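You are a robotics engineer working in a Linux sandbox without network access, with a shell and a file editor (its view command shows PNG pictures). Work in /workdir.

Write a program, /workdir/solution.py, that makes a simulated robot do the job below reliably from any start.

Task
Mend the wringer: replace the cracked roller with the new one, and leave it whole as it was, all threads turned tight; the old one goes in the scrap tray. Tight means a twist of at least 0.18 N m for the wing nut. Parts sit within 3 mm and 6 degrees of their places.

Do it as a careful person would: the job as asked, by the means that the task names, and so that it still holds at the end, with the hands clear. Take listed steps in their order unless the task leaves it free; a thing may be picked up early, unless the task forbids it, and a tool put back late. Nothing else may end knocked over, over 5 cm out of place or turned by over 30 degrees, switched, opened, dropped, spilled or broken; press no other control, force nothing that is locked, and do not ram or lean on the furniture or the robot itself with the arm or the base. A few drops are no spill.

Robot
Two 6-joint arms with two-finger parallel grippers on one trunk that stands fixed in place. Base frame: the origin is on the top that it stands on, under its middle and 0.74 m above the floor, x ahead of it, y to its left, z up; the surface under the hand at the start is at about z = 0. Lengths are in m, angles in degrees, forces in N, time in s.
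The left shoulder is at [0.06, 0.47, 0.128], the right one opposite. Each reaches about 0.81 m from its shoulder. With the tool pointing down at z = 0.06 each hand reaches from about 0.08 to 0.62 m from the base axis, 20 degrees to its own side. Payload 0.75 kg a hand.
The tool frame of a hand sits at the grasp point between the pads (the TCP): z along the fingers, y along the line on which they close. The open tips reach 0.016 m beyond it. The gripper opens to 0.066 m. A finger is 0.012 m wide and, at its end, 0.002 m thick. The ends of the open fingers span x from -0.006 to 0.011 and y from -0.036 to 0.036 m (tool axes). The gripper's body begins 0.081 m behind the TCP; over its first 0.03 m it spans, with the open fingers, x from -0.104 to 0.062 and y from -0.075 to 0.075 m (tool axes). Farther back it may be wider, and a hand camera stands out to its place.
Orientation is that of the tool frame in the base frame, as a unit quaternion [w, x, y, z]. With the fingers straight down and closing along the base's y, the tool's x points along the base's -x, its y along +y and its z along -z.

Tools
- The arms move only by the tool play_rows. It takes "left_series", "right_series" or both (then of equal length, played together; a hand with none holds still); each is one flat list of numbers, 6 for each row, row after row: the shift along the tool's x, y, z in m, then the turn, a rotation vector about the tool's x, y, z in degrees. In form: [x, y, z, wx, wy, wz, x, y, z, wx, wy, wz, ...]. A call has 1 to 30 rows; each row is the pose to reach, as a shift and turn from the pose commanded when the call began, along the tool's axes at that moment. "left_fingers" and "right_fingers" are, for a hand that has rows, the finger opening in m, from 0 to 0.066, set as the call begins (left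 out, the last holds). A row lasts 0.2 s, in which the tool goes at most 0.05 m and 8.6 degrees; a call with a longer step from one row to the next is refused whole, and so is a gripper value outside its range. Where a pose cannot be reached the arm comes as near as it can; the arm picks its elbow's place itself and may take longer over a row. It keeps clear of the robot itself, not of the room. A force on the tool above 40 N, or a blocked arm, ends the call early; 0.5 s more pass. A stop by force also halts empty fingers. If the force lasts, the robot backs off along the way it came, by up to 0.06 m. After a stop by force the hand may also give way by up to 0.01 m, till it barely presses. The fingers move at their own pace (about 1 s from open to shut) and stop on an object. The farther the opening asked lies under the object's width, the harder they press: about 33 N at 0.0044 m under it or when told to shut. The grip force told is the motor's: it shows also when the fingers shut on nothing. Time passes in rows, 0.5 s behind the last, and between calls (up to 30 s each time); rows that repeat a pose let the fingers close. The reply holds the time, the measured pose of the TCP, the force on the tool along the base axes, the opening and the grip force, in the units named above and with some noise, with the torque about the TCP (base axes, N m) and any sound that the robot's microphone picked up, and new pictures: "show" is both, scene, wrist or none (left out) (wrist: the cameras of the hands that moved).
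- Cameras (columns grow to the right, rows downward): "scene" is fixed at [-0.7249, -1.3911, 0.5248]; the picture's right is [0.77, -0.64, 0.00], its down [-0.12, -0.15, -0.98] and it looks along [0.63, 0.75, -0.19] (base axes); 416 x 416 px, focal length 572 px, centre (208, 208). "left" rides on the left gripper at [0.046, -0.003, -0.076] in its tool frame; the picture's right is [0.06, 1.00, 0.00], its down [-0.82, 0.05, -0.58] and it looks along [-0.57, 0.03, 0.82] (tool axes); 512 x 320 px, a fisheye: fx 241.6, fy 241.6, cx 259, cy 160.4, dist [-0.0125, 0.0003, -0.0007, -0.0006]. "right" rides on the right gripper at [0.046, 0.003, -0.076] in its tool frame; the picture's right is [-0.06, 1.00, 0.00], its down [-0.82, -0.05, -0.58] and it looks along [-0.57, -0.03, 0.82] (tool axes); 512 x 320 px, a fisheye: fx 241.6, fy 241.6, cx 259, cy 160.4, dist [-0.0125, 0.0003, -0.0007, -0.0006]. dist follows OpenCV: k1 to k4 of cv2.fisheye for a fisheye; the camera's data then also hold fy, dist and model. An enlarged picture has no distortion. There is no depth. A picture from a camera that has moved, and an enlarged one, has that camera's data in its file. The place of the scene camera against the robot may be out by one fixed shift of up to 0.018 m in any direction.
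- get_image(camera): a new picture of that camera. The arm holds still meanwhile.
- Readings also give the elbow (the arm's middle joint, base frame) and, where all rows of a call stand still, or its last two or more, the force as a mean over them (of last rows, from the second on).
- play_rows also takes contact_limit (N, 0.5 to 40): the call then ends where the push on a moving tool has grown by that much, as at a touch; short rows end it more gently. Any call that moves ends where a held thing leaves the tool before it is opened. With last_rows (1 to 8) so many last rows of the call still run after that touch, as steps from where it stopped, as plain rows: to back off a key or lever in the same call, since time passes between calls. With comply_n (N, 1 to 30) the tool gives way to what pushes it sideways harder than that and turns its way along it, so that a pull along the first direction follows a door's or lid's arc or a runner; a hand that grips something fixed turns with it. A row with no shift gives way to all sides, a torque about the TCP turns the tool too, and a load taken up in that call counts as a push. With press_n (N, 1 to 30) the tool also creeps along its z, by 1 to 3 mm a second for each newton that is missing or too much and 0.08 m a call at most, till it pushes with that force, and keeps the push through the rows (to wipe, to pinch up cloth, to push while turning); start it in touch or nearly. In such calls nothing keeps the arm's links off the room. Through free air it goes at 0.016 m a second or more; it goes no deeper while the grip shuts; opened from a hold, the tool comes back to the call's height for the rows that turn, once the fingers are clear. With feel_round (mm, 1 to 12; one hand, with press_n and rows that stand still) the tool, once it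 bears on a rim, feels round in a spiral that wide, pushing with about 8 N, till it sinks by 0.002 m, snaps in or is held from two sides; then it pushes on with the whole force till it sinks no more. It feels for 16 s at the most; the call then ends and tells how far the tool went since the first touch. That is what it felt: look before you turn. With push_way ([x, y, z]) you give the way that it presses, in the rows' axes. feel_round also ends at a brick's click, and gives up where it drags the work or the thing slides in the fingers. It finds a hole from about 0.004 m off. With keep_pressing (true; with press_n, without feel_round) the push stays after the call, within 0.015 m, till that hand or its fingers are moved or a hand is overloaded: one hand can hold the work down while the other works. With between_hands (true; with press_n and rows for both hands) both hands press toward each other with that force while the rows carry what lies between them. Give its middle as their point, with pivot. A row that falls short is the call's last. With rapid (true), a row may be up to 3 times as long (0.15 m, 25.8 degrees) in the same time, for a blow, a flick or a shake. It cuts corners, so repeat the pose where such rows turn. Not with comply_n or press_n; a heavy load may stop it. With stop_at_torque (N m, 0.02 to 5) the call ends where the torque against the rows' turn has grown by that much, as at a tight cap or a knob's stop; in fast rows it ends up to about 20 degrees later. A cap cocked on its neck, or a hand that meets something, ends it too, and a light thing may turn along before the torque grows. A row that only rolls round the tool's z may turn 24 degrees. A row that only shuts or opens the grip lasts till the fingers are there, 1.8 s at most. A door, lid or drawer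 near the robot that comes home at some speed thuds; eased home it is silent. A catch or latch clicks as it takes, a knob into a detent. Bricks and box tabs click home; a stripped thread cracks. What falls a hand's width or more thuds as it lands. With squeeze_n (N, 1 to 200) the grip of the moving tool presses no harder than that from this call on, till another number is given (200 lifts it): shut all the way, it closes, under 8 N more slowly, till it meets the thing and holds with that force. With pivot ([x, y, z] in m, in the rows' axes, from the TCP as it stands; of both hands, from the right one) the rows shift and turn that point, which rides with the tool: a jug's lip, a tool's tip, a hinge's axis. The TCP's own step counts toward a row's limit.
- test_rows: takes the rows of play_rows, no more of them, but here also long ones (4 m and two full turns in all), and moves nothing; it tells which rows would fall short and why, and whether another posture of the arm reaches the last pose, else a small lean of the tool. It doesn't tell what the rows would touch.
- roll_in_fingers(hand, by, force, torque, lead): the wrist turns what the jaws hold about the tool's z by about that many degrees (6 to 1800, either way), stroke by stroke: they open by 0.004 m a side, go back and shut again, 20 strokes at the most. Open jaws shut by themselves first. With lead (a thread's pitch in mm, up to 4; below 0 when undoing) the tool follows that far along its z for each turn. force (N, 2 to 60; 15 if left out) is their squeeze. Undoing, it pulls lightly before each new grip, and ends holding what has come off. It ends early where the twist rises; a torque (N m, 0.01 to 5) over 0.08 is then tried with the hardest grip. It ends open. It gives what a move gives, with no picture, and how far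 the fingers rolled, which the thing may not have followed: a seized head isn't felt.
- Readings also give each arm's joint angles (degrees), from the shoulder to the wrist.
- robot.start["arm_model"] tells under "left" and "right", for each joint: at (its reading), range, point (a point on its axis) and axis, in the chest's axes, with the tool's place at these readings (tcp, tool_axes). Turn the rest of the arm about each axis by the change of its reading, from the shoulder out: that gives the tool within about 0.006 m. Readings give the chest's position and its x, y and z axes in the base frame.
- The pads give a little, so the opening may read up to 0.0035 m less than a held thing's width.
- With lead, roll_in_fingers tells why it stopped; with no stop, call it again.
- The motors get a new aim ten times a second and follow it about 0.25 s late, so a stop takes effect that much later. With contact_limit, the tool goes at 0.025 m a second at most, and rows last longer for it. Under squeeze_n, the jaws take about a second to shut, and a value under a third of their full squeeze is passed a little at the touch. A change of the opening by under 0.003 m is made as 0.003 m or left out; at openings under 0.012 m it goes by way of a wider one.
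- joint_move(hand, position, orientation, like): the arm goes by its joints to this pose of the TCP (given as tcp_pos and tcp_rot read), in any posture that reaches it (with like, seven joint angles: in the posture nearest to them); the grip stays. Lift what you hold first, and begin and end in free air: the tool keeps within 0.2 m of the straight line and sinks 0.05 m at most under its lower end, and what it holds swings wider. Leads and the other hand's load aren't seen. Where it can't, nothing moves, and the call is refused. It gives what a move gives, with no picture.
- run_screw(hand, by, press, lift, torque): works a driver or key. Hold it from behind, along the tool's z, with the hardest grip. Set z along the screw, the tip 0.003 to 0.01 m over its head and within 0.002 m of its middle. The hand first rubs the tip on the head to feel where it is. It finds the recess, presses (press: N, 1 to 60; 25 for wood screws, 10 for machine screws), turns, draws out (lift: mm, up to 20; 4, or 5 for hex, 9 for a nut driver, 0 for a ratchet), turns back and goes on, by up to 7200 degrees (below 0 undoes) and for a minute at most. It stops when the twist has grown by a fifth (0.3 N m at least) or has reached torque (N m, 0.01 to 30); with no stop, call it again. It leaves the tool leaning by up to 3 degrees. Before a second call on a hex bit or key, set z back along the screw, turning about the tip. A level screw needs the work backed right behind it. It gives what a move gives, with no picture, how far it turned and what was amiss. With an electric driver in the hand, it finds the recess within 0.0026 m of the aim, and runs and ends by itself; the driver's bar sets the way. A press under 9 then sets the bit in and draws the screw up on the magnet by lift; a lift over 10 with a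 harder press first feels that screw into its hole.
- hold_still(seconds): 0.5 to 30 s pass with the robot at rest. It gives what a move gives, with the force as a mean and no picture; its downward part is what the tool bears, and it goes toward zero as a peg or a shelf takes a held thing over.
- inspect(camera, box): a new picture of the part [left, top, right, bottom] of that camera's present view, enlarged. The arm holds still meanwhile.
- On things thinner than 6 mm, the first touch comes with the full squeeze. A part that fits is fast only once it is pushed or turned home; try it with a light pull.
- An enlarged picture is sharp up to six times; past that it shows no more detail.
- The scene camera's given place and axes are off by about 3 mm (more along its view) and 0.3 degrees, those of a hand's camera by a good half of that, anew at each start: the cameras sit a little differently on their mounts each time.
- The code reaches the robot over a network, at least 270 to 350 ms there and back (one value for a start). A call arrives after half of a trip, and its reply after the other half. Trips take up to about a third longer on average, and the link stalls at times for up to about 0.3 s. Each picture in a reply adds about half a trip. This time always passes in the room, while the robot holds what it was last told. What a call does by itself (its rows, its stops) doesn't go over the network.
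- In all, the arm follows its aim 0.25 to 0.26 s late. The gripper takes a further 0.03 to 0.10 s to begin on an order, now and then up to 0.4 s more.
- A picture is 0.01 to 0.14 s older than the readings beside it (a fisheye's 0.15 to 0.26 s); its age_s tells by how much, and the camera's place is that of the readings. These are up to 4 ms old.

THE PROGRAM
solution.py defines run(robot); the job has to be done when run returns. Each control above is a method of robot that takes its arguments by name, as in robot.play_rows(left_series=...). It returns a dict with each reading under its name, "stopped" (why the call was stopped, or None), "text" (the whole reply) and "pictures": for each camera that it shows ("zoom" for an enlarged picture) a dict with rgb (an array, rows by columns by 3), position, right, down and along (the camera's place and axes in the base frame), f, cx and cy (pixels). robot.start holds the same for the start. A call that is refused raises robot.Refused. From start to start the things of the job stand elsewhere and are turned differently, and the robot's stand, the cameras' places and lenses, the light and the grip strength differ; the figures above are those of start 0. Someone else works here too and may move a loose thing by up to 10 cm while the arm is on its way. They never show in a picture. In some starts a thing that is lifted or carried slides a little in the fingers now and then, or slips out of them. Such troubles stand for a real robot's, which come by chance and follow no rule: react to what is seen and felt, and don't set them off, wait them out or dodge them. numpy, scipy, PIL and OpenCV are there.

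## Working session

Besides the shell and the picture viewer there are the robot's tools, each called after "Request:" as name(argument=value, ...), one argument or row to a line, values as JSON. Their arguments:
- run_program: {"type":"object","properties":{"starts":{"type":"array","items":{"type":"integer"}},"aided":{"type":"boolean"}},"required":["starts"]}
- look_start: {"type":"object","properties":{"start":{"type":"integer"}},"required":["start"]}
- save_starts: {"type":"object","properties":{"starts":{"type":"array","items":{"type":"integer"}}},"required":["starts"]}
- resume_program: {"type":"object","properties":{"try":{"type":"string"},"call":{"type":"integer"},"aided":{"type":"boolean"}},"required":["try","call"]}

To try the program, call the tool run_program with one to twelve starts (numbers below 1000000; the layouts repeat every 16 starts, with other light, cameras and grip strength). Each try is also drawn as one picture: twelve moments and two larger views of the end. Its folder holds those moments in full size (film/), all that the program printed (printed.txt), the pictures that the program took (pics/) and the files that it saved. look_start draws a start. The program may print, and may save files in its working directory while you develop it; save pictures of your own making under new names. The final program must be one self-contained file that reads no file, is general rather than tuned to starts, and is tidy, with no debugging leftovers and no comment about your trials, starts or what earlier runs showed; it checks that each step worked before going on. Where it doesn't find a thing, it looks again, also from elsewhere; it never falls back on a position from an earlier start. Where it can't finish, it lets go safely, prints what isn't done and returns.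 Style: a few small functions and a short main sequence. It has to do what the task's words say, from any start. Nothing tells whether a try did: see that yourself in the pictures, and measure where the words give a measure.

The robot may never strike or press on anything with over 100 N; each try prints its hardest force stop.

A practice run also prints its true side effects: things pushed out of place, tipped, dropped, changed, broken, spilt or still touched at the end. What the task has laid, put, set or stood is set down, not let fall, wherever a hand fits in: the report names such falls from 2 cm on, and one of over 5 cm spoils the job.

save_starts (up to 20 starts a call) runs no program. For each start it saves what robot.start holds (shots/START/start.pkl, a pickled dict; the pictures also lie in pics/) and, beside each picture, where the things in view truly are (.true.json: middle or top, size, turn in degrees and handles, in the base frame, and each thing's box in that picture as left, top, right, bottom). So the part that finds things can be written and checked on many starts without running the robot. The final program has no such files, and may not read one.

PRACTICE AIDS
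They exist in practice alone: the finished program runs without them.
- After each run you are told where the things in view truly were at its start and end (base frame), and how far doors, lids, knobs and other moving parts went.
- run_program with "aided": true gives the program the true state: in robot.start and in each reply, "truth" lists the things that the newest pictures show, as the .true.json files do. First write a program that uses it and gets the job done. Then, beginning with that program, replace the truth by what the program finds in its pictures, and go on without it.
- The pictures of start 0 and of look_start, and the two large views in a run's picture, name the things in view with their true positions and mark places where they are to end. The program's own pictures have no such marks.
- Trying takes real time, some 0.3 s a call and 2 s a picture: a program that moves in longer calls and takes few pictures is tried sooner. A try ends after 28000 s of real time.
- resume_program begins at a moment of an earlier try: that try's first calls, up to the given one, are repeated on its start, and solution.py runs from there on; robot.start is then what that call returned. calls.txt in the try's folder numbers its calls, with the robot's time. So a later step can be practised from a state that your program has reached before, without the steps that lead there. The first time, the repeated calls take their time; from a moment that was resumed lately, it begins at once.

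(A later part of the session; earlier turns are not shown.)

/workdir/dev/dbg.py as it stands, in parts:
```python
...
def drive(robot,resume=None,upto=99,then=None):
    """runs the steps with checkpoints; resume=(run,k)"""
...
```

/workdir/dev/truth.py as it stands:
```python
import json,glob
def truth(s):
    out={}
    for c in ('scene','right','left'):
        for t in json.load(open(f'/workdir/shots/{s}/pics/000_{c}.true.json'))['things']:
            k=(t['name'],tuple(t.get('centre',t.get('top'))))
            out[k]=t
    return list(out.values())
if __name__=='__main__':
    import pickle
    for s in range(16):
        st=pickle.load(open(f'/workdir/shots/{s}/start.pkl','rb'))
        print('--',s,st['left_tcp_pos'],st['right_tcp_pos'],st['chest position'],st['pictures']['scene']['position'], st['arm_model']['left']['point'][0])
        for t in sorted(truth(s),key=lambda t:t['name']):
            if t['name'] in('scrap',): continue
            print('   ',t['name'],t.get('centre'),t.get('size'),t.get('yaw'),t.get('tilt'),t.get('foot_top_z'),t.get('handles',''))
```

```bash
cd /workdir && cat dev/src/f_moves.py
```

```text
# ---------------------------------------------------------------- planning

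OVERVIEWS = [(300, 170), (210, 110), (260, 380), (420, 490)]
APPROACH = 45
# Margins round the hand, and room between the part and the open fingers.
ROOMY, TIGHT = [(10, 26), (6, 26), (3, 26), (3, 12)], [(0, 12), (-2, 8)]


def overview(arm, number):
    x, y = OVERVIEWS[number]
    return arm.base @ down((x, y * arm.side, 300), 0, -12)


def ways(arm, start, goal, clear):
    """Corner poses of ways from start to goal, low and short ones first: across, round by the front, or plumb."""
    found, heights = [], range(0, 301, 15)
    columns = [[T for T in (raised(end, max(0, z - end[2, 3])) for z in heights) if clear(T)] for end in (start, goal)]
    for z in sorted({T[2, 3] for column in columns for T in column}) if all(columns) else ():
        A, B = (min(column, key=lambda T: abs(T[2, 3] - z)) for column in columns)
        between, top = arm.line(A, B, 10), max(A[2, 3], B[2, 3])
        found.append((A[2, 3] + B[2, 3], [A, B]))
        for turned, y in product((.5, 0, 1), (0, 150, 300)):
            corner = pose((-120, y * arm.side, top), between[int(turned * (len(between) - 1))][:3, :3])
            found.append((2 * top + 100 + (norm(gap(corner, A)[:3]) + norm(gap(corner, B)[:3])) / 10, [A, corner, B]))
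        if min(tilt_of(A), tilt_of(B)) < 155:
            found.append((2 * top + 300, [A, *(down((*T[:2, 3], top), heading(T)) for T in (A, B)), B]))
    return [way for _, way in sorted(found, key=lambda f: f[0])]


def travel(bench, arm, goal, **options):
    """Moves the hand, and what it holds, along a clear way."""
    start, around, points = arm.tool, bench.around(arm, arm.part), hand_points(round(arm.opening) if arm.part else OPEN)
    if (np.abs(gap(goal, start))[[0, 1, 3, 4, 5]] < (8, 8, 3, 3, 5)).all():
        return arm.move(goal, step=15, **options)
    if arm.part:
        points = np.vstack([points, apply(arm.hold, arm.part.points)])

    def clear(T):
        swept = apply(T, points)
        return (170 < arm.stretch(T) < REACH + 8 - margin / 2 and swept[:, 2].min() > 12
                and clear_of(swept, around, margin) and clear_of(arm.forearm(T), around, 30))

    for margin in (14, 9, 5, 1):
        for way in ways(arm, start, goal, clear):
            if all(clear(T) for A, B in zip(way, way[1:]) for T in arm.line(A, B, 15)):
                print('   travel', arm.name, margin, [T[:3, 3].round().tolist() for T in way])  # DEV
                stops = [B for A, B in zip([start, *way], [*way, goal]) if norm(gap(A, B)) > .01]
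                with suppress(Unreachable):
                    return arm.move(*stops, step=20 if arm.part else 35, **options)
    raise Trouble(f'the {arm.name} hand has no clear way')


def retire(bench, arm):
    if np.abs(gap(arm.tool, overview(arm, 2))).max() > 25:
        travel(bench, arm, overview(arm, 2))


def effort(arm, part, T, grip):
    """How awkward the grip is with the part at T: a tilted hand, a twisted wrist, a stretched arm."""
    tool = T @ grip
    return ((180 - tilt_of(tool)) / 10 + abs(arm.wrist(tool) - arm.bearing(tool)) / 400 * on_wringer(T)
            + max(0, arm.stretch(raised(tool, part.lift(T))) - 560) / 8)


def easiest(bench, arm, part, poses, grip, margin, room):
    """Of some poses of the part, the easiest one at which the opened hand has space for this grip, or None."""
    hand = np.vstack([hand_points(part.opening(grip, room)), hand_points(part.opening(grip, 0))])
    others, least = bench.others(part), np.where(hand[:, 2] < -40, min(margin, 3) + 5, -6)
    for T in sorted(poses, key=lambda T: round(effort(arm, part, T, grip), 2)):
        tool = T @ grip
        points, stations = apply(tool, hand), (tool, raised(tool, part.lift(T)), backed(tool, APPROACH))
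        if (max(map(arm.stretch, stations)) < REACH and (points[:, 2] > least).all() and clear_of(points, others, margin)
                and clear_of(arm.forearm(tool), others, 35 + margin / 2) and all(map(arm.reaches, stations))):
            return T


def plan(bench, part, goals, makeshift, failures):
    """The easiest arm, grip and opening to bring the part to one of the goals. A round part is turned to suit.

    Tight fits and skewed grips are only tried after failures.
    """
    def cost(arm, grip):
        ends = sum(min(effort(arm, part, T, grip) for T in poses) for poses in (starts, goals[:16]))
        return ends + abs(grip[1, 3]) / 8 + arm.stretch(part.T @ grip) / 300 + np.ptp(part.between(grip)) / 30

    starts, grips = part.alike(part.T), part.grips()
    if makeshift:
        starts, grips = [part.T], part.makeshift_grips((0, 45, 22, 68)[failures // 4 % 4])
    options = sorted(product(bench.arms, grips), key=lambda option: cost(*option))
    for (margin, room), (arm, grip) in product(ROOMY + TIGHT * bool(failures), options):
        start = easiest(bench, arm, part, starts, grip, margin, room)
        if start is not None and easiest(bench, arm, part, goals, grip, max(0, margin), 26) is not None:
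            part.T = start
            print('  plan', part.name, arm.name, makeshift, margin, room, 'tilt %.0f' % (180 - tilt_of(start @ grip)), grip[:3, 3].round(), part.between(grip).round())  # DEV
            return arm, grip, part.opening(grip, room)
    raise Trouble(f'no hand can move the {part.name}')


def parking(bench, part, R=np.eye(3), suits=None):
    """Poses of the part, turned by R, on bare table and clear of all else; the handiest first."""
    def free(T):
        points = apply(T, part.points)
        return (all(200 + margin < arm.stretch(down(T[:3, 3])) < REACH - 20 for arm in arms)
                and norm(gap(T, bench.body.T)[:2]) > 175 and bench.bare.at(points, 'table').min() > .35
                and clear_of(points, bench.others(part), margin) and clear_of(points, reserved, margin + 12)
                and (suits is None or suits(T)))

    carrier, rest = bench.holder(part) or bench.nearest(part.T), part.resting(R)
    reserved = [thing for owner, thing in bench.reserved.items() if owner is not part]
    yaws = range(0, 360, 45) if tilt_of(rest) > 1 or part.toppled else (0, 90, 180, 270) if part.small else (0, 30, -30, 90, -90)
    spots = [upright((x, y, 0), yaw) @ rest for x in range(-220, 200, 20) for y in range(-500, 500, 20) for yaw in yaws]
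    spots.sort(key=lambda T: norm([T[0, 3] + 110, T[1, 3] - 1.7 * part.seat[1, 3], wrap(heading(T), 180) * (not part.toppled)]))
    for arms, margin in product(({carrier, bench.nearest(part.seat)}, {carrier}), (38, 28, 18)):
        found = list(islice(filter(free, spots), (3 if suits else 20) * len(yaws)))
        if len(found) > len(yaws):
            break
    if not found:
        raise Trouble(f'there is no room for the {part.name}')
    return found


# ---------------------------------------------------------------- looking

SPINS = [(0, 0, 0, 0, 0, spin) for spin in (0, 22, -22, 90)]


def survey(bench):
    """Views of the whole table."""
    views = []
    for arm, number in product(bench.arms, range(len(OVERVIEWS))):
        travel(bench, arm, overview(arm, number), opening=OPEN)
        views.append(bench.look(arm))
    return views


def glance(bench, T):
    """Two crossed views from over a place."""
    arm = bench.nearest(T)
    retire(bench, bench.other(arm))
    views, around = [], bench.around(arm)
    for turn in (-45, 45):
        for back, z in product(np.linspace(0, 1, 11), (200, 250, 300)):
            x, y, _ = T[:3, 3] + back * (overview(arm, 0)[:3, 3] - T[:3, 3])
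            post = down((x, y, z), arm.bearing(down(T[:3, 3])) + turn)
            if arm.reaches(post) and clear_of(apply(post, hand_points(OPEN)), around, 40):
                travel(bench, arm, post, opening=OPEN)
                views.append(bench.look(arm))
                break
    return views


def look_for(bench, thing, place):
    """Looks for a thing round a place; it takes views of the whole table to show the ends of a long one."""
    views = glance(bench, place)
    for view, other in product(views, bench.others(thing, bench.body, bench.frame)):
        if not other.small and not on_wringer(other.T):
            bench.refit(bench.nearest(place), view, other, [4, 4, .5, .1, .1, 2])
    return bench.search(thing, views if thing.small else views + survey(bench), (thing.T, *thing.perches))


def find_again(bench, thing):
    """Looks for a thing that may have been moved or have fallen: where it was, and then ever farther off."""
    places = [pose((x, y, 0)) for x in (-170, 90) for y in range(-450, 451, 225)]
    for place in (thing.T, *sorted(places, key=lambda T: norm(gap(T, thing.T)[:2]))):
        if look_for(bench, thing, place) and (norm(gap(thing.T, place)[:2]) < 50 or look_for(bench, thing, thing.T)):
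            return
    raise Trouble(f'the {thing.name} is nowhere to be seen')


def measure(bench, arm):
    """Finds how the part sits in the fingers; tells whether it saw that."""
    part, view = arm.part, bench.look(arm)
    slips, tilt = [(0, 0, z, 0, tilt, 0) for z, tilt in product((0, 6, 12), part.tilts)], max(.5, max(part.tilts) / 4)
    seen = bench.refit(arm, view, part, [3, .7, 2, .7, tilt, 6 if part.small else .5], slips, view.tool)
    if part.small:
        bench.refit(arm, arm.look(zoom=[176, 50, 336, 210]), part, [1.5, .5, 1, .5, tilt / 2, 8], frame=view.tool)
    arm.hold = inv(arm.tool) @ part.T
    return seen


def watch(bench, arm):
    """Has the other hand look at the end of a long part over the wringer; tells whether it saw it.

    What is amiss along the part is put down to the grip, and the rest to the arm.
    """
    helper, part = bench.other(arm), arm.part
    post = down((-15, 215 * helper.side, part.seat[2, 3] + 100 if part is bench.bar else 235), 0, 6)
    if np.abs(gap(helper.tool, post)).max() > 15:
        travel(bench, helper, post)
    guesses = [(0, y, 0, 0, 0, 0) for y in (0, 7, -7, 14, -14)]
    seen = bench.refit(helper, bench.look(helper), part, [2, 4, 1, 1, .2, .7], guesses, pose(part.T[:3, 3]))
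    arm.errors[18:] += gap(part.T @ inv(arm.hold), arm.tool) * (1, 0, 1, 1, 1, 1)
    arm.hold = inv(arm.tool) @ part.T
    return seen


# ---------------------------------------------------------------- handling

def shut_on(arm, part, T, makeshift):
    """Goes in to the tool pose T and shuts the fingers on the part."""
    opening = arm.opening
    arm.move(raised(backed(T, 4), 5), raised(T, 4), step=8)
    arm.settle(raised(T, 4), .8, 2)
    arm.move(T, step=2, free=False)
    if arm.push > 6:
        arm.relax()
    error = gap(arm.tool, T)  # DEV
    arm.grip(0)
    print('   shut', part.name, error, arm.opening, arm.value('contact_force'))  # DEV
    if not (arm.opening > 2 if makeshift else abs(arm.opening - part.width) < 3.5):
        back_off(arm, opening)
        raise Lost(f'the fingers did not get the {part.name}')
    arm.load(part)
    arm.hold[1, 3] -= part.between(inv(arm.hold)).mean()


def lift(bench, arm, makeshift):
    start, height = arm.tool, arm.part.lift(arm.part.T)
    end = backed(start, height + 16) if makeshift else raised(start, height)
    arm.move(nudge(start, gap(end, start) / 2), step=5, free=False)
    arm.move(end, step=5)
    measure(bench, arm)


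def fetch(bench, part, goals, makeshift, failures):
    """Picks the part up so that it can go to one of the goals."""
    for _ in range(3):
        arm, grip, opening = plan(bench, part, goals, makeshift, failures)
        retire(bench, bench.other(arm))
        travel(bench, arm, backed(part.T @ grip, APPROACH), opening=opening)
        expected, view, tilt = part.T, bench.look(arm), 4 if part.toppled else .2 if part.small else 1.7
        if not (part.fitted or bench.refit(arm, view, part, [5, 5, 3, tilt, tilt, 6], SPINS) or failures > 1):
            raise Lost(f'the {part.name} is not where it was')
        if np.abs(gap(part.T, expected)).max() < 7:
            shut_on(arm, part, part.T @ grip, makeshift)
            lift(bench, arm, makeshift)
            return arm
    raise Lost(f'the {part.name} keeps moving')


def lower(arm, T, start):
    """Lowers the hand from a height over the tool pose T till it bears on something."""
    for height in (*np.linspace(start, 0, int(start / 8) + 2)[1:], -3, -5, -7, -9, -11, -14):
        arm.move(raised(T, height), step=3, free=False)
        print('   lower %.1f' % height, gap(arm.tool, raised(T, height))[:3], arm.value('contact_force'))  # DEV
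        if gap(arm.tool, T)[2] - height > (5.5 if height >= 0 else 4) + 6 * arm.part.mass or arm.push > 11:
            return


def set_down(bench, arm, goals):
    """Brings the held part to rest at one of the goals."""
    part = arm.part
    choices = (easiest(bench, arm, part, goals, inv(arm.hold), margin, 26) for margin in (10, 6, 3, -2))
    goal = next((T for T in choices if T is not None), None)
    if goal is None:
        raise Trouble(f'the {arm.name} hand has nowhere to put the {part.name}')
    fitting = on_wringer(goal)
    entrance = part.depth + part.seat[2, 3] - goal[2, 3] if fitting else 26 * (part is bench.old)
    aim = pose([0, np.sign(goal[1, 3]) * part.chamfer * fitting, 0]) @ goal
    travel(bench, arm, raised(aim, entrance + 14) @ inv(arm.hold))
    for look in (measure,) if not fitting else (measure, measure) if part.small else (measure, watch, watch):
        if not look(bench, arm) and fitting:
            raise Trouble(f'the {part.name} cannot be made out in the hand')
        above = raised(aim, entrance + 14) @ inv(arm.hold)
        if arm.stretch(above) > REACH + 3:
            raise Trouble(f'the {part.name} has slid in the fingers')
        arm.settle(raised(above, -7), .6 if fitting else 2)
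    lower(arm, aim @ inv(arm.hold), entrance + 7)
    DEV.lowered(bench, arm, goal)  # DEV
    if fitting and not part.small:
        measure(bench, arm)
    print('  set down', part.name, gap(part.T, goal), 'stretch %.0f tilt %.0f' % (arm.stretch(above), 180 - tilt_of(above)))  # DEV
    if not (np.abs(gap(part.T, goal)) < ((6, 6, max(3, entrance / 3), 3.5, 3.5, 6) if fitting else 12)).all():
        arm.move(above, step=5, free=False)
        raise Trouble(f'the {part.name} did not go home')


def back_off(arm, opening):
    arm.grip(opening)
    arm.move(backed(arm.tool, APPROACH), step=10)


def release(bench, arm):
    """Lets go of the part and makes sure that it stays."""
    part, opening = arm.part, min(OPEN, arm.opening + 28)
    arm.load(None)
    arm.relax()
    back_off(arm, opening)
    if part.small and not part.fitted:
        R = part.T[:3, :3] if part.toppled else rot([0, 0, heading(part.T)])
        part.T = pose((*part.T[:2, 3], part.resting(R)[2, 3]), R)
    view = bench.look(arm)
    if not bench.refit(arm, view, part, [1, 2, 1, .3, .3, 2] if part.fitted else [4, 4, 2, .3, .3, 8]) and not part.fitted:
        raise Lost(f'the {part.name} did not stay where it was put')


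def detour(bench, part, failures):
    """Where the part has to go first, if anywhere.

    One that has toppled is tipped back onto its foot, or else moved as it lies to where a hand has room for that.
    After three failures, a part is put down to be taken anew.
    """
    def tippable(T):
        near = [nudge(T, np.array([d, d, 0, 0, 0, d])) for d in (0, 12, -12)]
        return any(all(easiest(bench, arm, part, [T], grip, 16, 26) is not None for T in near)
                   for arm, grip in product(bench.arms, grips))

    if not part.toppled:
        return parking(bench, part) if failures % 4 == 3 else None
    tipped = pose(R=rot(unit(np.cross(part.T[:3, 2], (0, 0, 1))) * min(90, tilt_of(part.T)))) @ part.T
    grips = [grip for grip in part.makeshift_grips(0) if tilt_of(tipped @ grip) > 133]
    return parking(bench, part, part.T[:3, :3], tippable) if failures % 2 else parking(bench, part, tipped[:3, :3])


def bring(bench, part, goals, finish=release):
    """Takes the part to one of the poses that the function `goals` gives."""
    failures = 0
    for _ in range(24):
        try:
            stops = detour(bench, part, failures)
            places = stops or goals(bench, part)
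            if not (stops or part.fitted or bench.holder(part)) and any(norm(gap(part.T, T)[:3]) < 30 for T in places):
                return
            makeshift = bool(stops) and part.small and not part.fitted
            arm = bench.holder(part) or fetch(bench, part, places, makeshift, failures)
            set_down(bench, arm, places)
            if not stops:
                return finish(bench, arm)
            release(bench, arm)
            find_again(bench, part)
            failures = 0
        except Lost as trouble:
            print(trouble)
            DEV.trouble(bench, trouble)  # DEV
            believed = part.T
            find_again(bench, part)
            failures = failures + 1 if np.abs(gap(part.T, believed)).max() < 8 else 0
        except Trouble as trouble:
            print(trouble)
            DEV.trouble(bench, trouble)  # DEV
            failures += 1
    raise Trouble(f'the {part.name} could not be moved')
```

```bash
cd /workdir && cat dev/src/g_job.py
```

```text
# ---------------------------------------------------------------- wing nuts

UNDO, DO_UP = 1, -1


def nut_grip(arm, nut, way):
    """The grip on the hub that leaves the longest stroke that way."""
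    middle = arm.bearing(down(nut.T[:3, 3])) - 75 * way
    yaw = middle + wrap(heading(nut.T) + 90 - middle, 180)
    return upright((*nut.T[:2, 3], max(BAR_TOP + 2.3, nut.T[2, 3]) + nut.point[1]), yaw) @ down((nut.point[0], 0, 0))


def take_nut(bench, arm, nut, way):
    """Grips the nut on its stud."""
    height = nut.T[2, 3]
    bench.refit(arm, bench.look(arm), nut, [1.5, 1.5, .3, .3, .3, 20], SPINS)
    nut.T = upright((*nut.T[:2, 3], height), heading(nut.T))
    T = nut_grip(arm, nut, way)
    arm.move(T, step=8)
    arm.settle(T, .8, 2)
    error = gap(arm.tool, T)[:3]  # DEV
    arm.grip(0)
    print('  take', nut.name, '%.1f' % height, round(heading(nut.T)), error, arm.opening)  # DEV
    nut.T = upright((*nut.seat[:2, 3], height), heading(nut.T))
    return abs(arm.opening - nut.width) < 3.5


def stroke(arm, nut, way):
    """Turns the gripped nut by up to half a turn; tells whether it went all the way without coming tight."""
    start, before, T = arm.command, arm.wrist(arm.tool), nut.T
    angle = min(180, 165 - way * (before - arm.bearing(arm.tool)))
    rows = [start @ twist([0, 0, 0, 0, 0, -way * a]) for a in np.linspace(0, angle, 9 if way == UNDO else 13)[1:]]
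    done = arm.play(rows) if way == UNDO else arm.play(rows, stop_at_torque=.25)
    turned = arm.wrist(arm.tool) - before
    nut.T = T @ twist([0, 0, max(turned / 360 * PITCH, BAR_TOP - T[2, 3]), 0, 0, turned])
    print('   stroke %.0f' % turned, arm.value('wrist_torque'), arm.value('contact_force'))  # DEV
    return done


def comes_off(arm):
    """Pulls lightly on the gripped nut; one that is on its thread holds the hand back."""
    start, height = arm.command, arm.tool[2, 3]
    for pull, rise in ((8, .8), (14, 5)):
        if not arm.play([raised(start, pull)] * 2):
            return False
        print('   pull', pull, '%.1f' % (arm.tool[2, 3] - height), arm.value('contact_force'))  # DEV
        if arm.tool[2, 3] - height < rise or arm.push < -8:
            arm.play([start])
            return False
    return True


def wind_back(arm, nut, way):
    """Opens the fingers and turns the hand back over the nut for the next stroke."""
    arm.grip(60)
    start, angle = raised(arm.command, 10), arm.wrist(nut_grip(arm, nut, way)) - arm.wrist(arm.tool)
    arm.play([start @ twist([0, 0, 0, 0, 0, -a]) for a in (0, angle / 2, angle)])


def unscrew(bench, nut):
    arm = bench.arms[bench.nuts.index(nut)]
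    travel(bench, arm, raised(nut_grip(arm, nut, UNDO), 30), opening=60)
    for _ in range(30):
        if take_nut(bench, arm, nut, UNDO):
            stroke(arm, nut, UNDO)
            hold = inv(arm.tool) @ nut.T
            if nut.T[2, 3] > THREAD_START - 1.5 and comes_off(arm):
                nut.T = arm.tool @ hold
                arm.load(nut)
                return put_aside(bench, nut)
        wind_back(arm, nut, UNDO)
    raise Trouble(f'the {nut.name} does not come off')


def start_thread(bench, arm):
    """Gives the nut that rests on its stud a first half turn, and makes sure that the thread has taken it."""
    nut = arm.part
    arm.play([raised(arm.lead(arm.read, arm.q), -2)])
    stroke(arm, nut, DO_UP)
    if comes_off(arm):
        raise Trouble(f'the thread did not take the {nut.name}')
    arm.load(None)
    nut.T = upright((*nut.seat[:2, 3], THREAD_START - PITCH / 2), heading(nut.T))


def on_stud(bench, nut):
    place = (*nut.seat[:2, 3], THREAD_START)
    return [upright(place, bench.arms[bench.nuts.index(nut)].bearing(down(place)) + 15)]


def screw_on(bench, nut):
    arm = bench.arms[bench.nuts.index(nut)]
    bring(bench, nut, on_stud, start_thread)
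    stops = 0
    for _ in range(30):
        wind_back(arm, nut, DO_UP)
        if take_nut(bench, arm, nut, DO_UP):
            stops = 0 if stroke(arm, nut, DO_UP) else stops + 1
            if stops == 2 and nut.T[2, 3] < BAR_TOP + 2:
                nut.T[2, 3] = BAR_TOP
                return back_off(arm, 60)
    raise Trouble(f'the {nut.name} does not come tight')


# ---------------------------------------------------------------- the job

def find_wringer(bench, arm):
    """Looks for the wringer, and makes its frame the arm's world."""
    whole = Thing([Solid(s.colour, apply(t.T, s.points)) for t in (bench.frame, bench.bar, bench.old) for s in t.solids],
                  yaws=range(-60, 61, 4))
    for number in range(len(OVERVIEWS)):
        arm.move(overview(arm, number), opening=OPEN)
        view = arm.look()
        fits = [Fit(view, [whole.at(T)], [], pose(view.tool[:3, 3]), [15, 15, 8, 4, 4, 6], 24)
                for T, _ in Evidence([view], [bench.body], (350, 0, 0), (330, 600)).best(whole, 5)]
        for fit in sorted(fits, key=lambda fit: -fit.share):
            print('wringer', arm.name, fit.T[:3, 3], ['%.2f %d' % (f.share, f.count) for f in fits])  # DEV
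            if fit.share > .6 and fit.count > 300:
                arm.rebase(inv(upright((*fit.T[:2, 3], 0), heading(fit.T))))
                return arm.learn(arm.effects(arm.read, arm.q, camera=True), gap(inv(fit.T) @ view.tool, arm.tool), np.eye(6))
    raise Trouble(f'the {arm.name} camera does not find the wringer')


def calibrate(bench, arm):
    """Calibrates the arm by several views of the wringer and of its own fingers."""
    y, known, views, seen = STUD_Y * arm.side, [bench.frame, bench.bar, bench.old], [], 0
    for T in (arm.tool, down((-40, y, 270)), down((0, y, 235), -90 * arm.side), down((0, y, 235), 180), down((0, y, 235))):
        arm.move(T)
        views.append(arm.look())
        seen += arm.calibrate(views[-1], known, bench.nuts + bench.bearings)
        arm.adopt_base()
    if seen < 3:
        raise Trouble(f'the {arm.name} camera does not make out the wringer')
    arm.calibrate_mount(views)


def get_ready(bench):
    """Calibrates the arms on the wringer and finds the loose things."""
    for arm in bench.arms:
        arm.move(overview(arm, 2), opening=OPEN)
    for arm in bench.arms:
        find_wringer(bench, arm)
        calibrate(bench, arm)
        arm.move(overview(arm, 2))
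    bench.body.T = bench.arms[0].base
    views = survey(bench)
    for thing in (Thing(leaflet_shape(), yaws=range(-40, 41, 3)), bench.tray, Thing(cradle_shape()), bench.new):
        if bench.search(thing, views) or bench.search(thing, views + survey(bench)):
            bench.things.append(thing)
    if bench.tray not in bench.things or bench.new not in bench.things:
        raise Trouble('the scrap tray or the new roller is nowhere to be seen')
    bench.bare = Evidence(views, bench.things, (0, 0, 0), (420, 700))
    bench.bare.level(0, 'table')  # DEV
    bench.bare.maps = []  # DEV
    bench.reserved[bench.bar] = bench.bar.at(parking(bench, bench.bar)[0])


def put_aside(bench, part):
    """Parks the part. One that has fallen where no hand gets at it may lie there till there is more room."""
    try:
        bring(bench, part, parking)
    except Trouble:
        if bench.holder(part) or on_wringer(part.T):
            raise


def in_seat(bench, part):
    return part.alike(part.seat)


def put_in(bench, part):
    bring(bench, part, in_seat)


def in_tray(bench, roller):
    """Looks where the tray now is, and gives the roller's poses in it."""
    arm, tray = bench.holder(roller), bench.tray
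    if arm:
        bench.search(tray, [bench.look(arm)], [tray.T])
    else:
        find_again(bench, tray)
    return roller.alike(tray.T @ pose([0, 0, 27]))


def scrap(bench, roller):
    for _ in range(4):
        bring(bench, roller, in_tray)
        if norm(gap(roller.T, in_tray(bench, roller)[0])[:3]) < 30:
            return
    raise Trouble(f'the {roller.name} is not in the tray')


def inspect_work(bench):
    """Makes sure that the parts which show are still in their places."""
    for arm, nut in zip(bench.arms, bench.nuts):
        views = glance(bench, nut.T)
        for part in (bench.new, bench.bar, nut):
            guesses = SPINS if part.small else SPINS[:1]
            seen = any(bench.refit(arm, view, part, [2, 2, 1, .3, .3, 20 * part.small + .5], guesses) for view in views)
            print('   final', part.name, seen, gap(part.T, part.seat))  # DEV
            if not seen or norm(gap(part.T, part.seat)[:3]) > 5:
                raise Trouble(f'the {part.name} does not seem to be in its place')


def steps(bench):
    return [('finding the things', get_ready),
            *((f'taking off the {nut.name}', unscrew, nut) for nut in bench.nuts),
            *((f'taking out the {part.name}', put_aside, part) for part in (bench.bar, *bench.bearings)),
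            ('scrapping the cracked roller', scrap, bench.old),
            *((f'putting in the {part.name}', put_in, part) for part in (bench.new, *bench.bearings, bench.bar)),
            *((f'screwing on the {nut.name}', screw_on, nut) for nut in bench.nuts),
            ('checking the work', inspect_work)]


def withdraw(bench, arm):
    """Puts down what the hand still holds, and takes the hand away."""
    if arm.part:
        with suppress(Trouble):
            set_down(bench, arm, parking(bench, arm.part))
    if arm.part:
        with suppress(Trouble):
            lower(arm, raised(arm.tool, -arm.part.T[2, 3]), arm.part.T[2, 3])
            release(bench, arm)
    with suppress(Trouble):
        if arm.opening < 40:
            back_off(arm, OPEN)
        retire(bench, arm)


def run(robot):
    bench = Bench(robot)
    todo = steps(bench)
    try:
        while todo:
            name, action, *arguments = todo[0]
            action(bench, *arguments)
            print('done:', todo.pop(0)[0])
    except (Trouble, robot.Refused) as trouble:
        print(f'{trouble}; not done:', ', '.join(name for name, *_ in todo))
    for arm in bench.arms:
        withdraw(bench, arm)
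```

```bash
cd /workdir && cat dev/dbg.py dev/drops.py dev/ev.sh dev/mock.py dev/t39.py dev/build.py dev/ed.py; ls runs 2>/dev/null | tail -15; df -h /workdir | tail -1
```

```text
"""dev: debugging helpers round sol.py"""
import sol,json,glob,time
from sol import *
from rec import Rec,load,checkpoint,restore
np.set_printoptions(precision=2,suppress=True,linewidth=170)
def draw(view,things,others=(),scale=2):
    im=np.clip(np.exp(view.log)-12,0,255).astype(np.uint8)[...,::-1]
    im=cv2.resize(im,None,fx=scale,fy=scale,interpolation=cv2.INTER_CUBIC)
    if things:
        P,u,N,s=outline(view,things,others)
        for p,a,b in zip(u,*s): cv2.circle(im,tuple(np.round(((p+.5)*scale-.5)*8).astype(int).tolist()),7,(255,0,255) if a!=b else (0,255,255),-1,cv2.LINE_AA,3)
    return im
def grid(ims,cols,out='/workdir/dev/m.png',h=None):
    H=h or max(i.shape[0] for i in ims)
    ims=[cv2.resize(i,(int(i.shape[1]*H/i.shape[0]),H),interpolation=cv2.INTER_AREA if H<i.shape[0] else cv2.INTER_CUBIC) for i in ims]
    W=max(i.shape[1] for i in ims); ims=[np.pad(i,((0,0),(0,W-i.shape[1]),(0,0))) for i in ims]
    while len(ims)%cols: ims.append(np.zeros_like(ims[0]))
    cv2.imwrite(out,np.vstack([np.hstack(ims[k:k+cols]) for k in range(0,len(ims),cols)]))
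def picfile(f):
    p=json.load(open(f+'.json')); p['rgb']=cv2.imread(f+'.png')[...,::-1].copy(); return p
def zoom(robot,cam,base,X,name,half=36):
    u=np.round(View(cam,base).project(np.array(X,float)))
    r=robot.inspect(camera='scene', box=[int(u[0]-half),int(u[1]-half),int(u[0]+half),int(u[1]+half)])
    cv2.imwrite(name+'.png', r['pictures']['zoom']['rgb'][..., ::-1])
def true(robot,base,name,cam='left'):
    return [(apply(base,np.array(t['centre'])*1000),t['yaw'],t.get('tilt')) for t in robot.get_image(camera=cam).get('truth',[]) if t['name']==name]
def replay(run,ck,lo,hi,src=None):
    """yields (n,arm,view,entry) for hand pictures, with the calibration of a checkpoint"""
    class R:
        def __getattr__(s,k): return lambda **kw: s.r
    rb=Rec.__new__(Rec); rb.r=R(); b=restore(rb,src or run,ck)[0]; fake=R()
    for a in b.arms.values(): a.robot=fake
    for e in load(run):
        if 'left_tcp_pos' in e['r']:
            for a in b.arms.values(): a.reply=e['r']
        if lo<=e['n']<=hi and e['name'] in('get_image','inspect') and e['kw']['camera']!='scene':
            a=b.arms[e['kw']['camera']]; fake.r=e['r']; yield e['n'],a,a.look(e['kw'].get('box')),b
class Dev:
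    robot=None; nfit=0
    def fit(s,b,arm,view,thing,fit):
        if s.robot and (fit.share<.6 or not 'nut' in getattr(thing,'name','') or arm.part):
            cv2.imwrite(f'fit_{s.robot.n:04d}.jpg',draw(view,[thing.at(fit.T)],b.around(arm,thing),1.5))
    def lowered(s,b,arm,goal): pass
    def trouble(s,b,t):
        print('!! at call',s.robot and s.robot.n,flush=True)
sol.DEV=DEV=Dev()
def convert(o,robot):
    """a bench of the present classes with the state of a pickled one"""
    class R: start=o.arms[0].robot_start
    b=Bench(R)
    new={t.name:t for t in [*b.nuts,*b.bearings,b.bar,b.old,b.new,b.tray]}
    for a,oa in zip(b.arms,o.arms):
        for key,v in vars(oa).items():
            if key not in('part','robot','chain'): setattr(a,key,v)
        a.chain=Chain(R.start,a.name,a.base); a.part=oa.part and new[oa.part.name]; a.robot=robot
    shapes={2:leaflet_shape,3:cradle_shape}
    b.things=[b.body,b.frame]; b.body.T=o.body.T
    for t in o.things[2:]:
        n=new.get(t.name) or Thing(shapes[len(t.solids)]()); n.T=t.T; b.things.append(n)
    b.bare=o.bare; b.reserved={b.new:b.new,b.bar:b.bar.at(o.reserved[o.bar].T)}
    return b
def restore(robot,run,name,old=restore):
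    import pickle,rec
    o=old(robot,run,name); d=sorted(glob.glob(f'/workdir/runs/{run}*'))[0]
    if not hasattr(o.arms[0],'robot_start'): o.arms[0].robot_start=rec.unpack(pickle.load(open(d+'/log.pkl','rb'))['r'])
    return o
def drive(robot,resume=None,upto=99,then=None):
    """runs the steps with checkpoints; resume=(run,k)"""
    DEV.robot=robot=Rec(robot); k=0; t=time.time()
    if resume:
        k=resume[1]; b=convert(restore(robot,resume[0],str(k)),robot); k=resume[2] if len(resume)>2 else k
        for a in b.arms: a.reply=robot.start
    else: b=Bench(robot)
    out=open('summary.txt','w')
    import contextlib,sys,traceback
    with open('detail.txt','w',buffering=1) as f, contextlib.redirect_stdout(f):
        try:
            for name,action,*args in steps(b)[k:upto]:
                print('##',k,name); action(b,*args); k+=1; checkpoint(robot,str(k),b)
            if then: then(b)
            for arm in b.arms: retire(b,arm)
        except Exception: traceback.print_exc(file=f)
    L=open('detail.txt').read().splitlines()
    print('reached step',k,'calls',robot.n,'real %.0f s'%(time.time()-t),'cpu %.0f'%time.process_time())
    print(' | '.join([l[:130] for l in L if l and l[0] not in ' #=' and not l.startswith('wringer')][-14:]).replace(' | !! at call',' @'))
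class Replay:
    """fake robot: gives the logged replies in order"""
    class Refused(Exception): pass
    def __init__(s,run): s.L=load(run); s.start=s.L[0]['r']; s.k=0; s.n=s.L[0]['n']
    def __getattr__(s,name):
        def call(**kw):
            s.k+=1; e=s.L[s.k]; s.n=e['n']; assert e['name']==name,(e['n'],e['name'],name); return e['r']
        return call
"""dev: lets parts fall at random places of their carries"""
from dbg import *
import random
class S: left=None; done={}; rng=None; p=.6; only=None; late=False; times=1; gone=0
play0,load0=Arm.play,Arm.load
def load(self,part):
    load0(self,part); S.left=None; S.gone=0
    key=part and (part.name,S.step())
    if part and S.done.get(key,0)<S.times:
        S.done[key]=S.done.get(key,0)+1
        if S.rng.random()<S.p and (S.only is None or any(w in part.name for w in S.only)):
            u=S.rng.random(); S.late=u>.6; S.left=S.rng.uniform(0,45) if S.late else S.rng.uniform(5,70) if u<.35 else S.rng.uniform(70,300)
def play(self,commands,opening=None,**o):
    if self.part and S.left is not None and not o:
        d=np.array([norm(gap(B,A)[:3]) for A,B in zip([self.command,*commands],commands)]); c=np.cumsum(d)
        hit=np.flatnonzero((c[-1]-c<S.left+1)&(c[-1]>120) if S.late else S.gone+c>S.left); S.gone+=c[-1]
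        if len(hit):
            k=min(hit[0],max(0,len(commands)-3)); S.left=None; part=self.part
            if k: play0(self,commands[:k])
            self.part=None; print(f'DROP {part.name} at',part.T[:3,3].round(),'call',self.robot.n)
            play0(self,commands[k:k+3],min(66,self.opening+9)); self.part=part; part.T=self.tool@self.hold
            self.part=None; play0(self,[self.command],0); self.part=part
            self.feel(); return False
    return play0(self,commands,opening,**o)
Arm.play,Arm.load=play,load
def install(robot,salt=0,p=.6,only=None,times=1):
    S.rng=random.Random(str(robot.start['left_tcp_pos'])+str(salt)); S.p=p; S.only=only; S.times=times; S.step=lambda: len(glob.glob('ck_*.pkl'))
#!/bin/bash
# ev.sh run [from-step] : compact events
awk -v k="${2:-1}" '/^## /{s=$2} s>=k' /workdir/runs/$1/detail.txt | grep -E "^##|^DROP|^the|^no |^!!|plan|set down|STOP|search|shut|^sol\." | sed -E 's/\(the readings.*//; s/ +/ /g; s/(\.[0-9])[0-9]+/\1/g; s/\[ /[/g; s/(left|right) (wing )?//' | awk '/^!!/{printf " @%s",$4; next} {if($0!=p) printf "\n%s",substr($0,1,125); p=$0}'
echo
from dbg import *
import pickle,sys,io,contextlib,traceback
from truth import truth
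class Fake:
    class Refused(Exception): pass
    def __init__(s,st): s.start=st; s.r=dict(st); s.rows=0; s.r['stopped']=None; s.r['text']=''
    def play_rows(s,**kw):
        r=dict(s.r); r['stopped']=None
        for a in s.b.arms:
            if a.name+'_series' in kw:
                q=np.array(r[a.name+'_joint angles'])[Chain.JOINTS]; s.rows+=len(kw[a.name+'_series'])//6+2.5
                for row in np.reshape(kw[a.name+'_series'],(-1,6)):
                    T=a.command@twist(row*[1e3,1e3,1e3,1,1,1]); q=a.chain.inverse(T,q)
                    if (np.abs(q-a.chain.range.mean(1))>np.ptp(a.chain.range,axis=1)/2).any(): print('RANGE',a.name,q)
                B=inv(a.base)@T; r[a.name+'_tcp_pos']=B[:3,3]/1000; r[a.name+'_tcp_rot']=np.roll(Rotation.from_matrix(B[:3,:3]).as_quat(),1); r[a.name+'_joint angles']=np.insert(q,2,0)
                if a.name+'_fingers' in kw:
                    w=kw[a.name+'_fingers']
                    if w==0:
                        t=min((t for t in s.b.things if isinstance(t,Part)),key=lambda t:norm(apply(t.T,(0,0,t.point[1]))-T[:3,3])); w=t.width/1000
                    r[a.name+'_grip_width']=w
        s.r=r; return r
class Bare:
    def __init__(s,base): s.B=inv(base)
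    def at(s,P,c): P=apply(s.B,P); return 1.*((abs(P[:,1])<570)&(P[:,0]>60)&(P[:,0]<700))
def make(s):
    st=pickle.load(open(f'/workdir/shots/{s}/start.pkl','rb')); f=Fake(st); f.b=b=Bench(f); T={t['name']:t for t in truth(s)}
    c=np.array(T['pressure bar']['centre'])*1000; base=pose([-c[0],-c[1],0]); b.body.T=base; b.bare=Bare(base)
    for a in b.arms: a.rebase(base); a.give*=0
    def P(n,z=0,d=90): t=T[n]; return upright(apply(base,np.array(t['centre'])*1000)-(0,0,z),wrap(t['yaw']+d,180))
    b.new.T=P('new roller'); b.tray.T=P('scrap tray',15,0)
    b.things+=[b.new,b.tray,Thing(cradle_shape(),P('roller cradle',21)),Thing(leaflet_shape(),P('wringer leaflet',133))]
    class V: tool=np.eye(4)
    b.look=lambda arm:V; b.refit=b.search=lambda *a,**k:True
    for a in b.arms: a.look=lambda **k:V; a.move(overview(a,2))
    b.reserved.update({b.bar:b.bar.at(T) for T in parking(b,b.bar)[:1]}); return b
def low(arm,T,*a): arm.move(T); return 0
sol.lower=low
sol.find_again=lambda b,t: glance(b,t.T) if len(glance(b,t.T))==2 else print('FEW GLANCES')
real=sol.stroke
def stroke(arm,nut,way):
    for a in [arm]: a.nut=nut
    if way<0 and nut.T[2,3]<173.1: return False
    real(arm,nut,way); return True
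sol.stroke=stroke; sol.comes_off=lambda arm: arm.part is None and arm.nut.T[2,3]>180.5
def dry(b,verbose=False):
    out=[]; f=io.StringIO()
    with contextlib.redirect_stdout(f):
        try:
            for name,action,*args in steps(b)[1:-1]:
                t=time.time(); print('##',name); action(b,*args); print('## at',args[0].T[:3,3].round(),round(heading(args[0].T)),'%.1fs'%(time.time()-t))
            for n in b.nuts: sol.find_again(b,n)
        except Exception: traceback.print_exc(file=f)
    return f.getvalue().splitlines()
if __name__=='__main__':
    for s in map(int,sys.argv[2:]):
        t=time.time(); b=make(s); L=dry(b); print('=====',s,'%.0fs'%(time.time()-t),'robot %.0f s'%(b.arms[0].robot.rows*.2))
        for l in L:
            if sys.argv[1]=='v' and (l[0]!=' ' or 'plan' in l or 'set down' in l or 'Error' in l or 'File' in l) or l[0] not in ' #' or 'File' in l: print(l[:150])
"""mock: topple small parts at random places and count the handlings to right them"""
from mock import *
import random
for s in map(int,sys.argv[1:]):
    b=make(s); rng=random.Random(s); f=io.StringIO(); res=[]
    with contextlib.redirect_stdout(f):
        for p in (*b.nuts,b.bar,*b.bearings): p.T=parking(b,p)[0]
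        for p in (*b.nuts,*b.bearings):
            home=p.T
            while True:
                p.T=upright((rng.uniform(-200,120),np.sign(p.seat[1,3])*rng.uniform(60,400),0),rng.uniform(0,360))@rng.choice(p.rests[1:5])
                if clear_of(apply(p.T,p.points),b.others(p),3): break
            at=p.T[:2,3].round().tolist(); seq=''; fail=0; t=time.time()
            for _ in range(10):
                try:
                    st=detour(b,p,fail); arm,g,o=plan(b,p,st,True,fail)
                    p.T=next(T for T in (easiest(b,arm,p,st,g,m,26) for m in (10,6,3,-2)) if T is not None); seq+='T' if fail%2==0 else 'R'; fail=0
                    if not p.toppled: break
                except Trouble as e: fail+=1; seq+='-'
            res.append(f'{p.name.split()[-1]} {at} {seq} {time.time()-t:.0f}s'); p.T=home
    print(s,' | '.join(res),flush=True)
import glob
s=''.join(open(f).read().rstrip()+'\n\n\n' for f in sorted(glob.glob('/workdir/dev/src/*.py'))).rstrip()+'\n'
open('/workdir/dev/sol.py','w').write(s)
open('/workdir/dev/final.py','w').write(''.join(l for l in s.splitlines(True) if not l.rstrip().endswith('# DEV')))
def sub(f,a,b,n=1):
    p='/workdir/dev/src/'+f; s=open(p).read(); assert s.count(a)>=1,(f,a[:60]); assert n==0 or s.count(a)==n,(f,a[:60],s.count(a)); open(p,'w').write(s.replace(a,b))
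def between(f,a,b,new):
    p='/workdir/dev/src/'+f; s=open(p).read(); i=s.index(a); j=s.index(b,i) if b else len(s); open(p,'w').write(s[:i]+new+s[j:])
024_start43
024_start44
024_start47
025_start16
025_start17
025_start19
025_start20
025_start21
025_start22
025_start24
025_start25
025_start26
025_start28
025_start30
025_start31
/dev/vda        252G  4.7G   77G   6% /
```

```bash
cd /workdir/dev && python3 build.py && (timeout 560 python3 mock.py q 0 1 2 3 4 5 6 7 > /tmp/mA.txt 2>&1 &  timeout 560 python3 mock.py q 8 9 10 11 12 13 14 15 > /tmp/mB.txt 2>&1; wait); cat /tmp/mA.txt /tmp/mB.txt | cut -c1-200 | head -80
```

```text
===== 0 26s robot 804 s
===== 1 22s robot 809 s
===== 2 25s robot 812 s
===== 3 25s robot 805 s
===== 4 21s robot 805 s
===== 5 23s robot 803 s
===== 6 21s robot 799 s
===== 7 28s robot 814 s
===== 8 21s robot 797 s
===== 9 25s robot 816 s
===== 10 34s robot 812 s
===== 11 27s robot 806 s
===== 12 22s robot 808 s
===== 13 21s robot 801 s
===== 14 20s robot 798 s
===== 15 30s robot 810 s
```

```bash
cd /workdir/dev && (timeout 560 python3 t39.py 0 1 2 3 4 5 > /tmp/mA.txt 2>&1 &  timeout 560 python3 t39.py 8 11 12 13 14 15 > /tmp/mB.txt 2>&1; wait); cat /tmp/mA.txt /tmp/mB.txt | cut -c1-220 | head -40
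```

```text
0 nut [99.0, 231.0] -RT 5s | nut [116.0, -187.0] -RT 5s | bearing [109.0, 216.0] -RT 6s | bearing [92.0, -203.0] -RT 9s
1 nut [-158.0, 359.0] -RT 5s | nut [-173.0, -317.0] -RT 5s | bearing [63.0, 66.0] -RT 6s | bearing [106.0, -164.0] T 2s
2 nut [98.0, 379.0] -RT 6s | nut [-88.0, -107.0] -RT 6s | bearing [-136.0, 91.0] -RT 10s | bearing [141.0, -225.0] -RT 5s
3 nut [-179.0, 337.0] -RT 7s | nut [-187.0, -209.0] -RT 9s | bearing [97.0, 153.0] -RT 8s | bearing [-168.0, -55.0] T 2s
4 nut [109.0, 77.0] -RT 6s | nut [-176.0, -273.0] -RT 20s | bearing [-190.0, 184.0] -RT 7s | bearing [94.0, -246.0] -RT 29s
5 nut [-142.0, 339.0] T 1s | nut [-154.0, -66.0] -RT 5s | bearing [61.0, 409.0] -RT 8s | bearing [51.0, -200.0] -RT 7s
8 nut [-133.0, 381.0] T 1s | nut [-83.0, -69.0] -RT 15s | bearing [-168.0, 54.0] -RT 14s | bearing [19.0, -237.0] -RT 5s
11 nut [-45.0, 245.0] -RT 6s | nut [-161.0, -238.0] -RT 7s | bearing [-34.0, 202.0] -RT 7s | bearing [-9.0, -252.0] -RT 19s
12 nut [-89.0, 400.0] -RT 6s | nut [-13.0, -227.0] -RT 5s | bearing [34.0, 236.0] ---------- 24s | bearing [-76.0, -159.0] -RT 7s
13 nut [-187.0, 110.0] -RT 6s | nut [21.0, -257.0] -RT 6s | bearing [-138.0, 151.0] -RT 7s | bearing [-74.0, -64.0] -----RT 18s
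14 nut [-111.0, 346.0] -RT 5s | nut [-154.0, -171.0] T 2s | bearing [103.0, 112.0] -RT 6s | bearing [51.0, -202.0] -RT 6s
15 nut [100.0, 144.0] -RT 5s | nut [76.0, -199.0] -RT 6s | bearing [103.0, 287.0] T 2s | bearing [30.0, -241.0] -RT 7s
```

```bash
cd /workdir && cp dev/sol.py dev/old/sol26.py && cat > solution.py <<'E'
import sys; sys.path.insert(0,'/workdir/dev')
from dbg import *
def run(robot):
    drive(robot)
E
```

```text
(no output)
```

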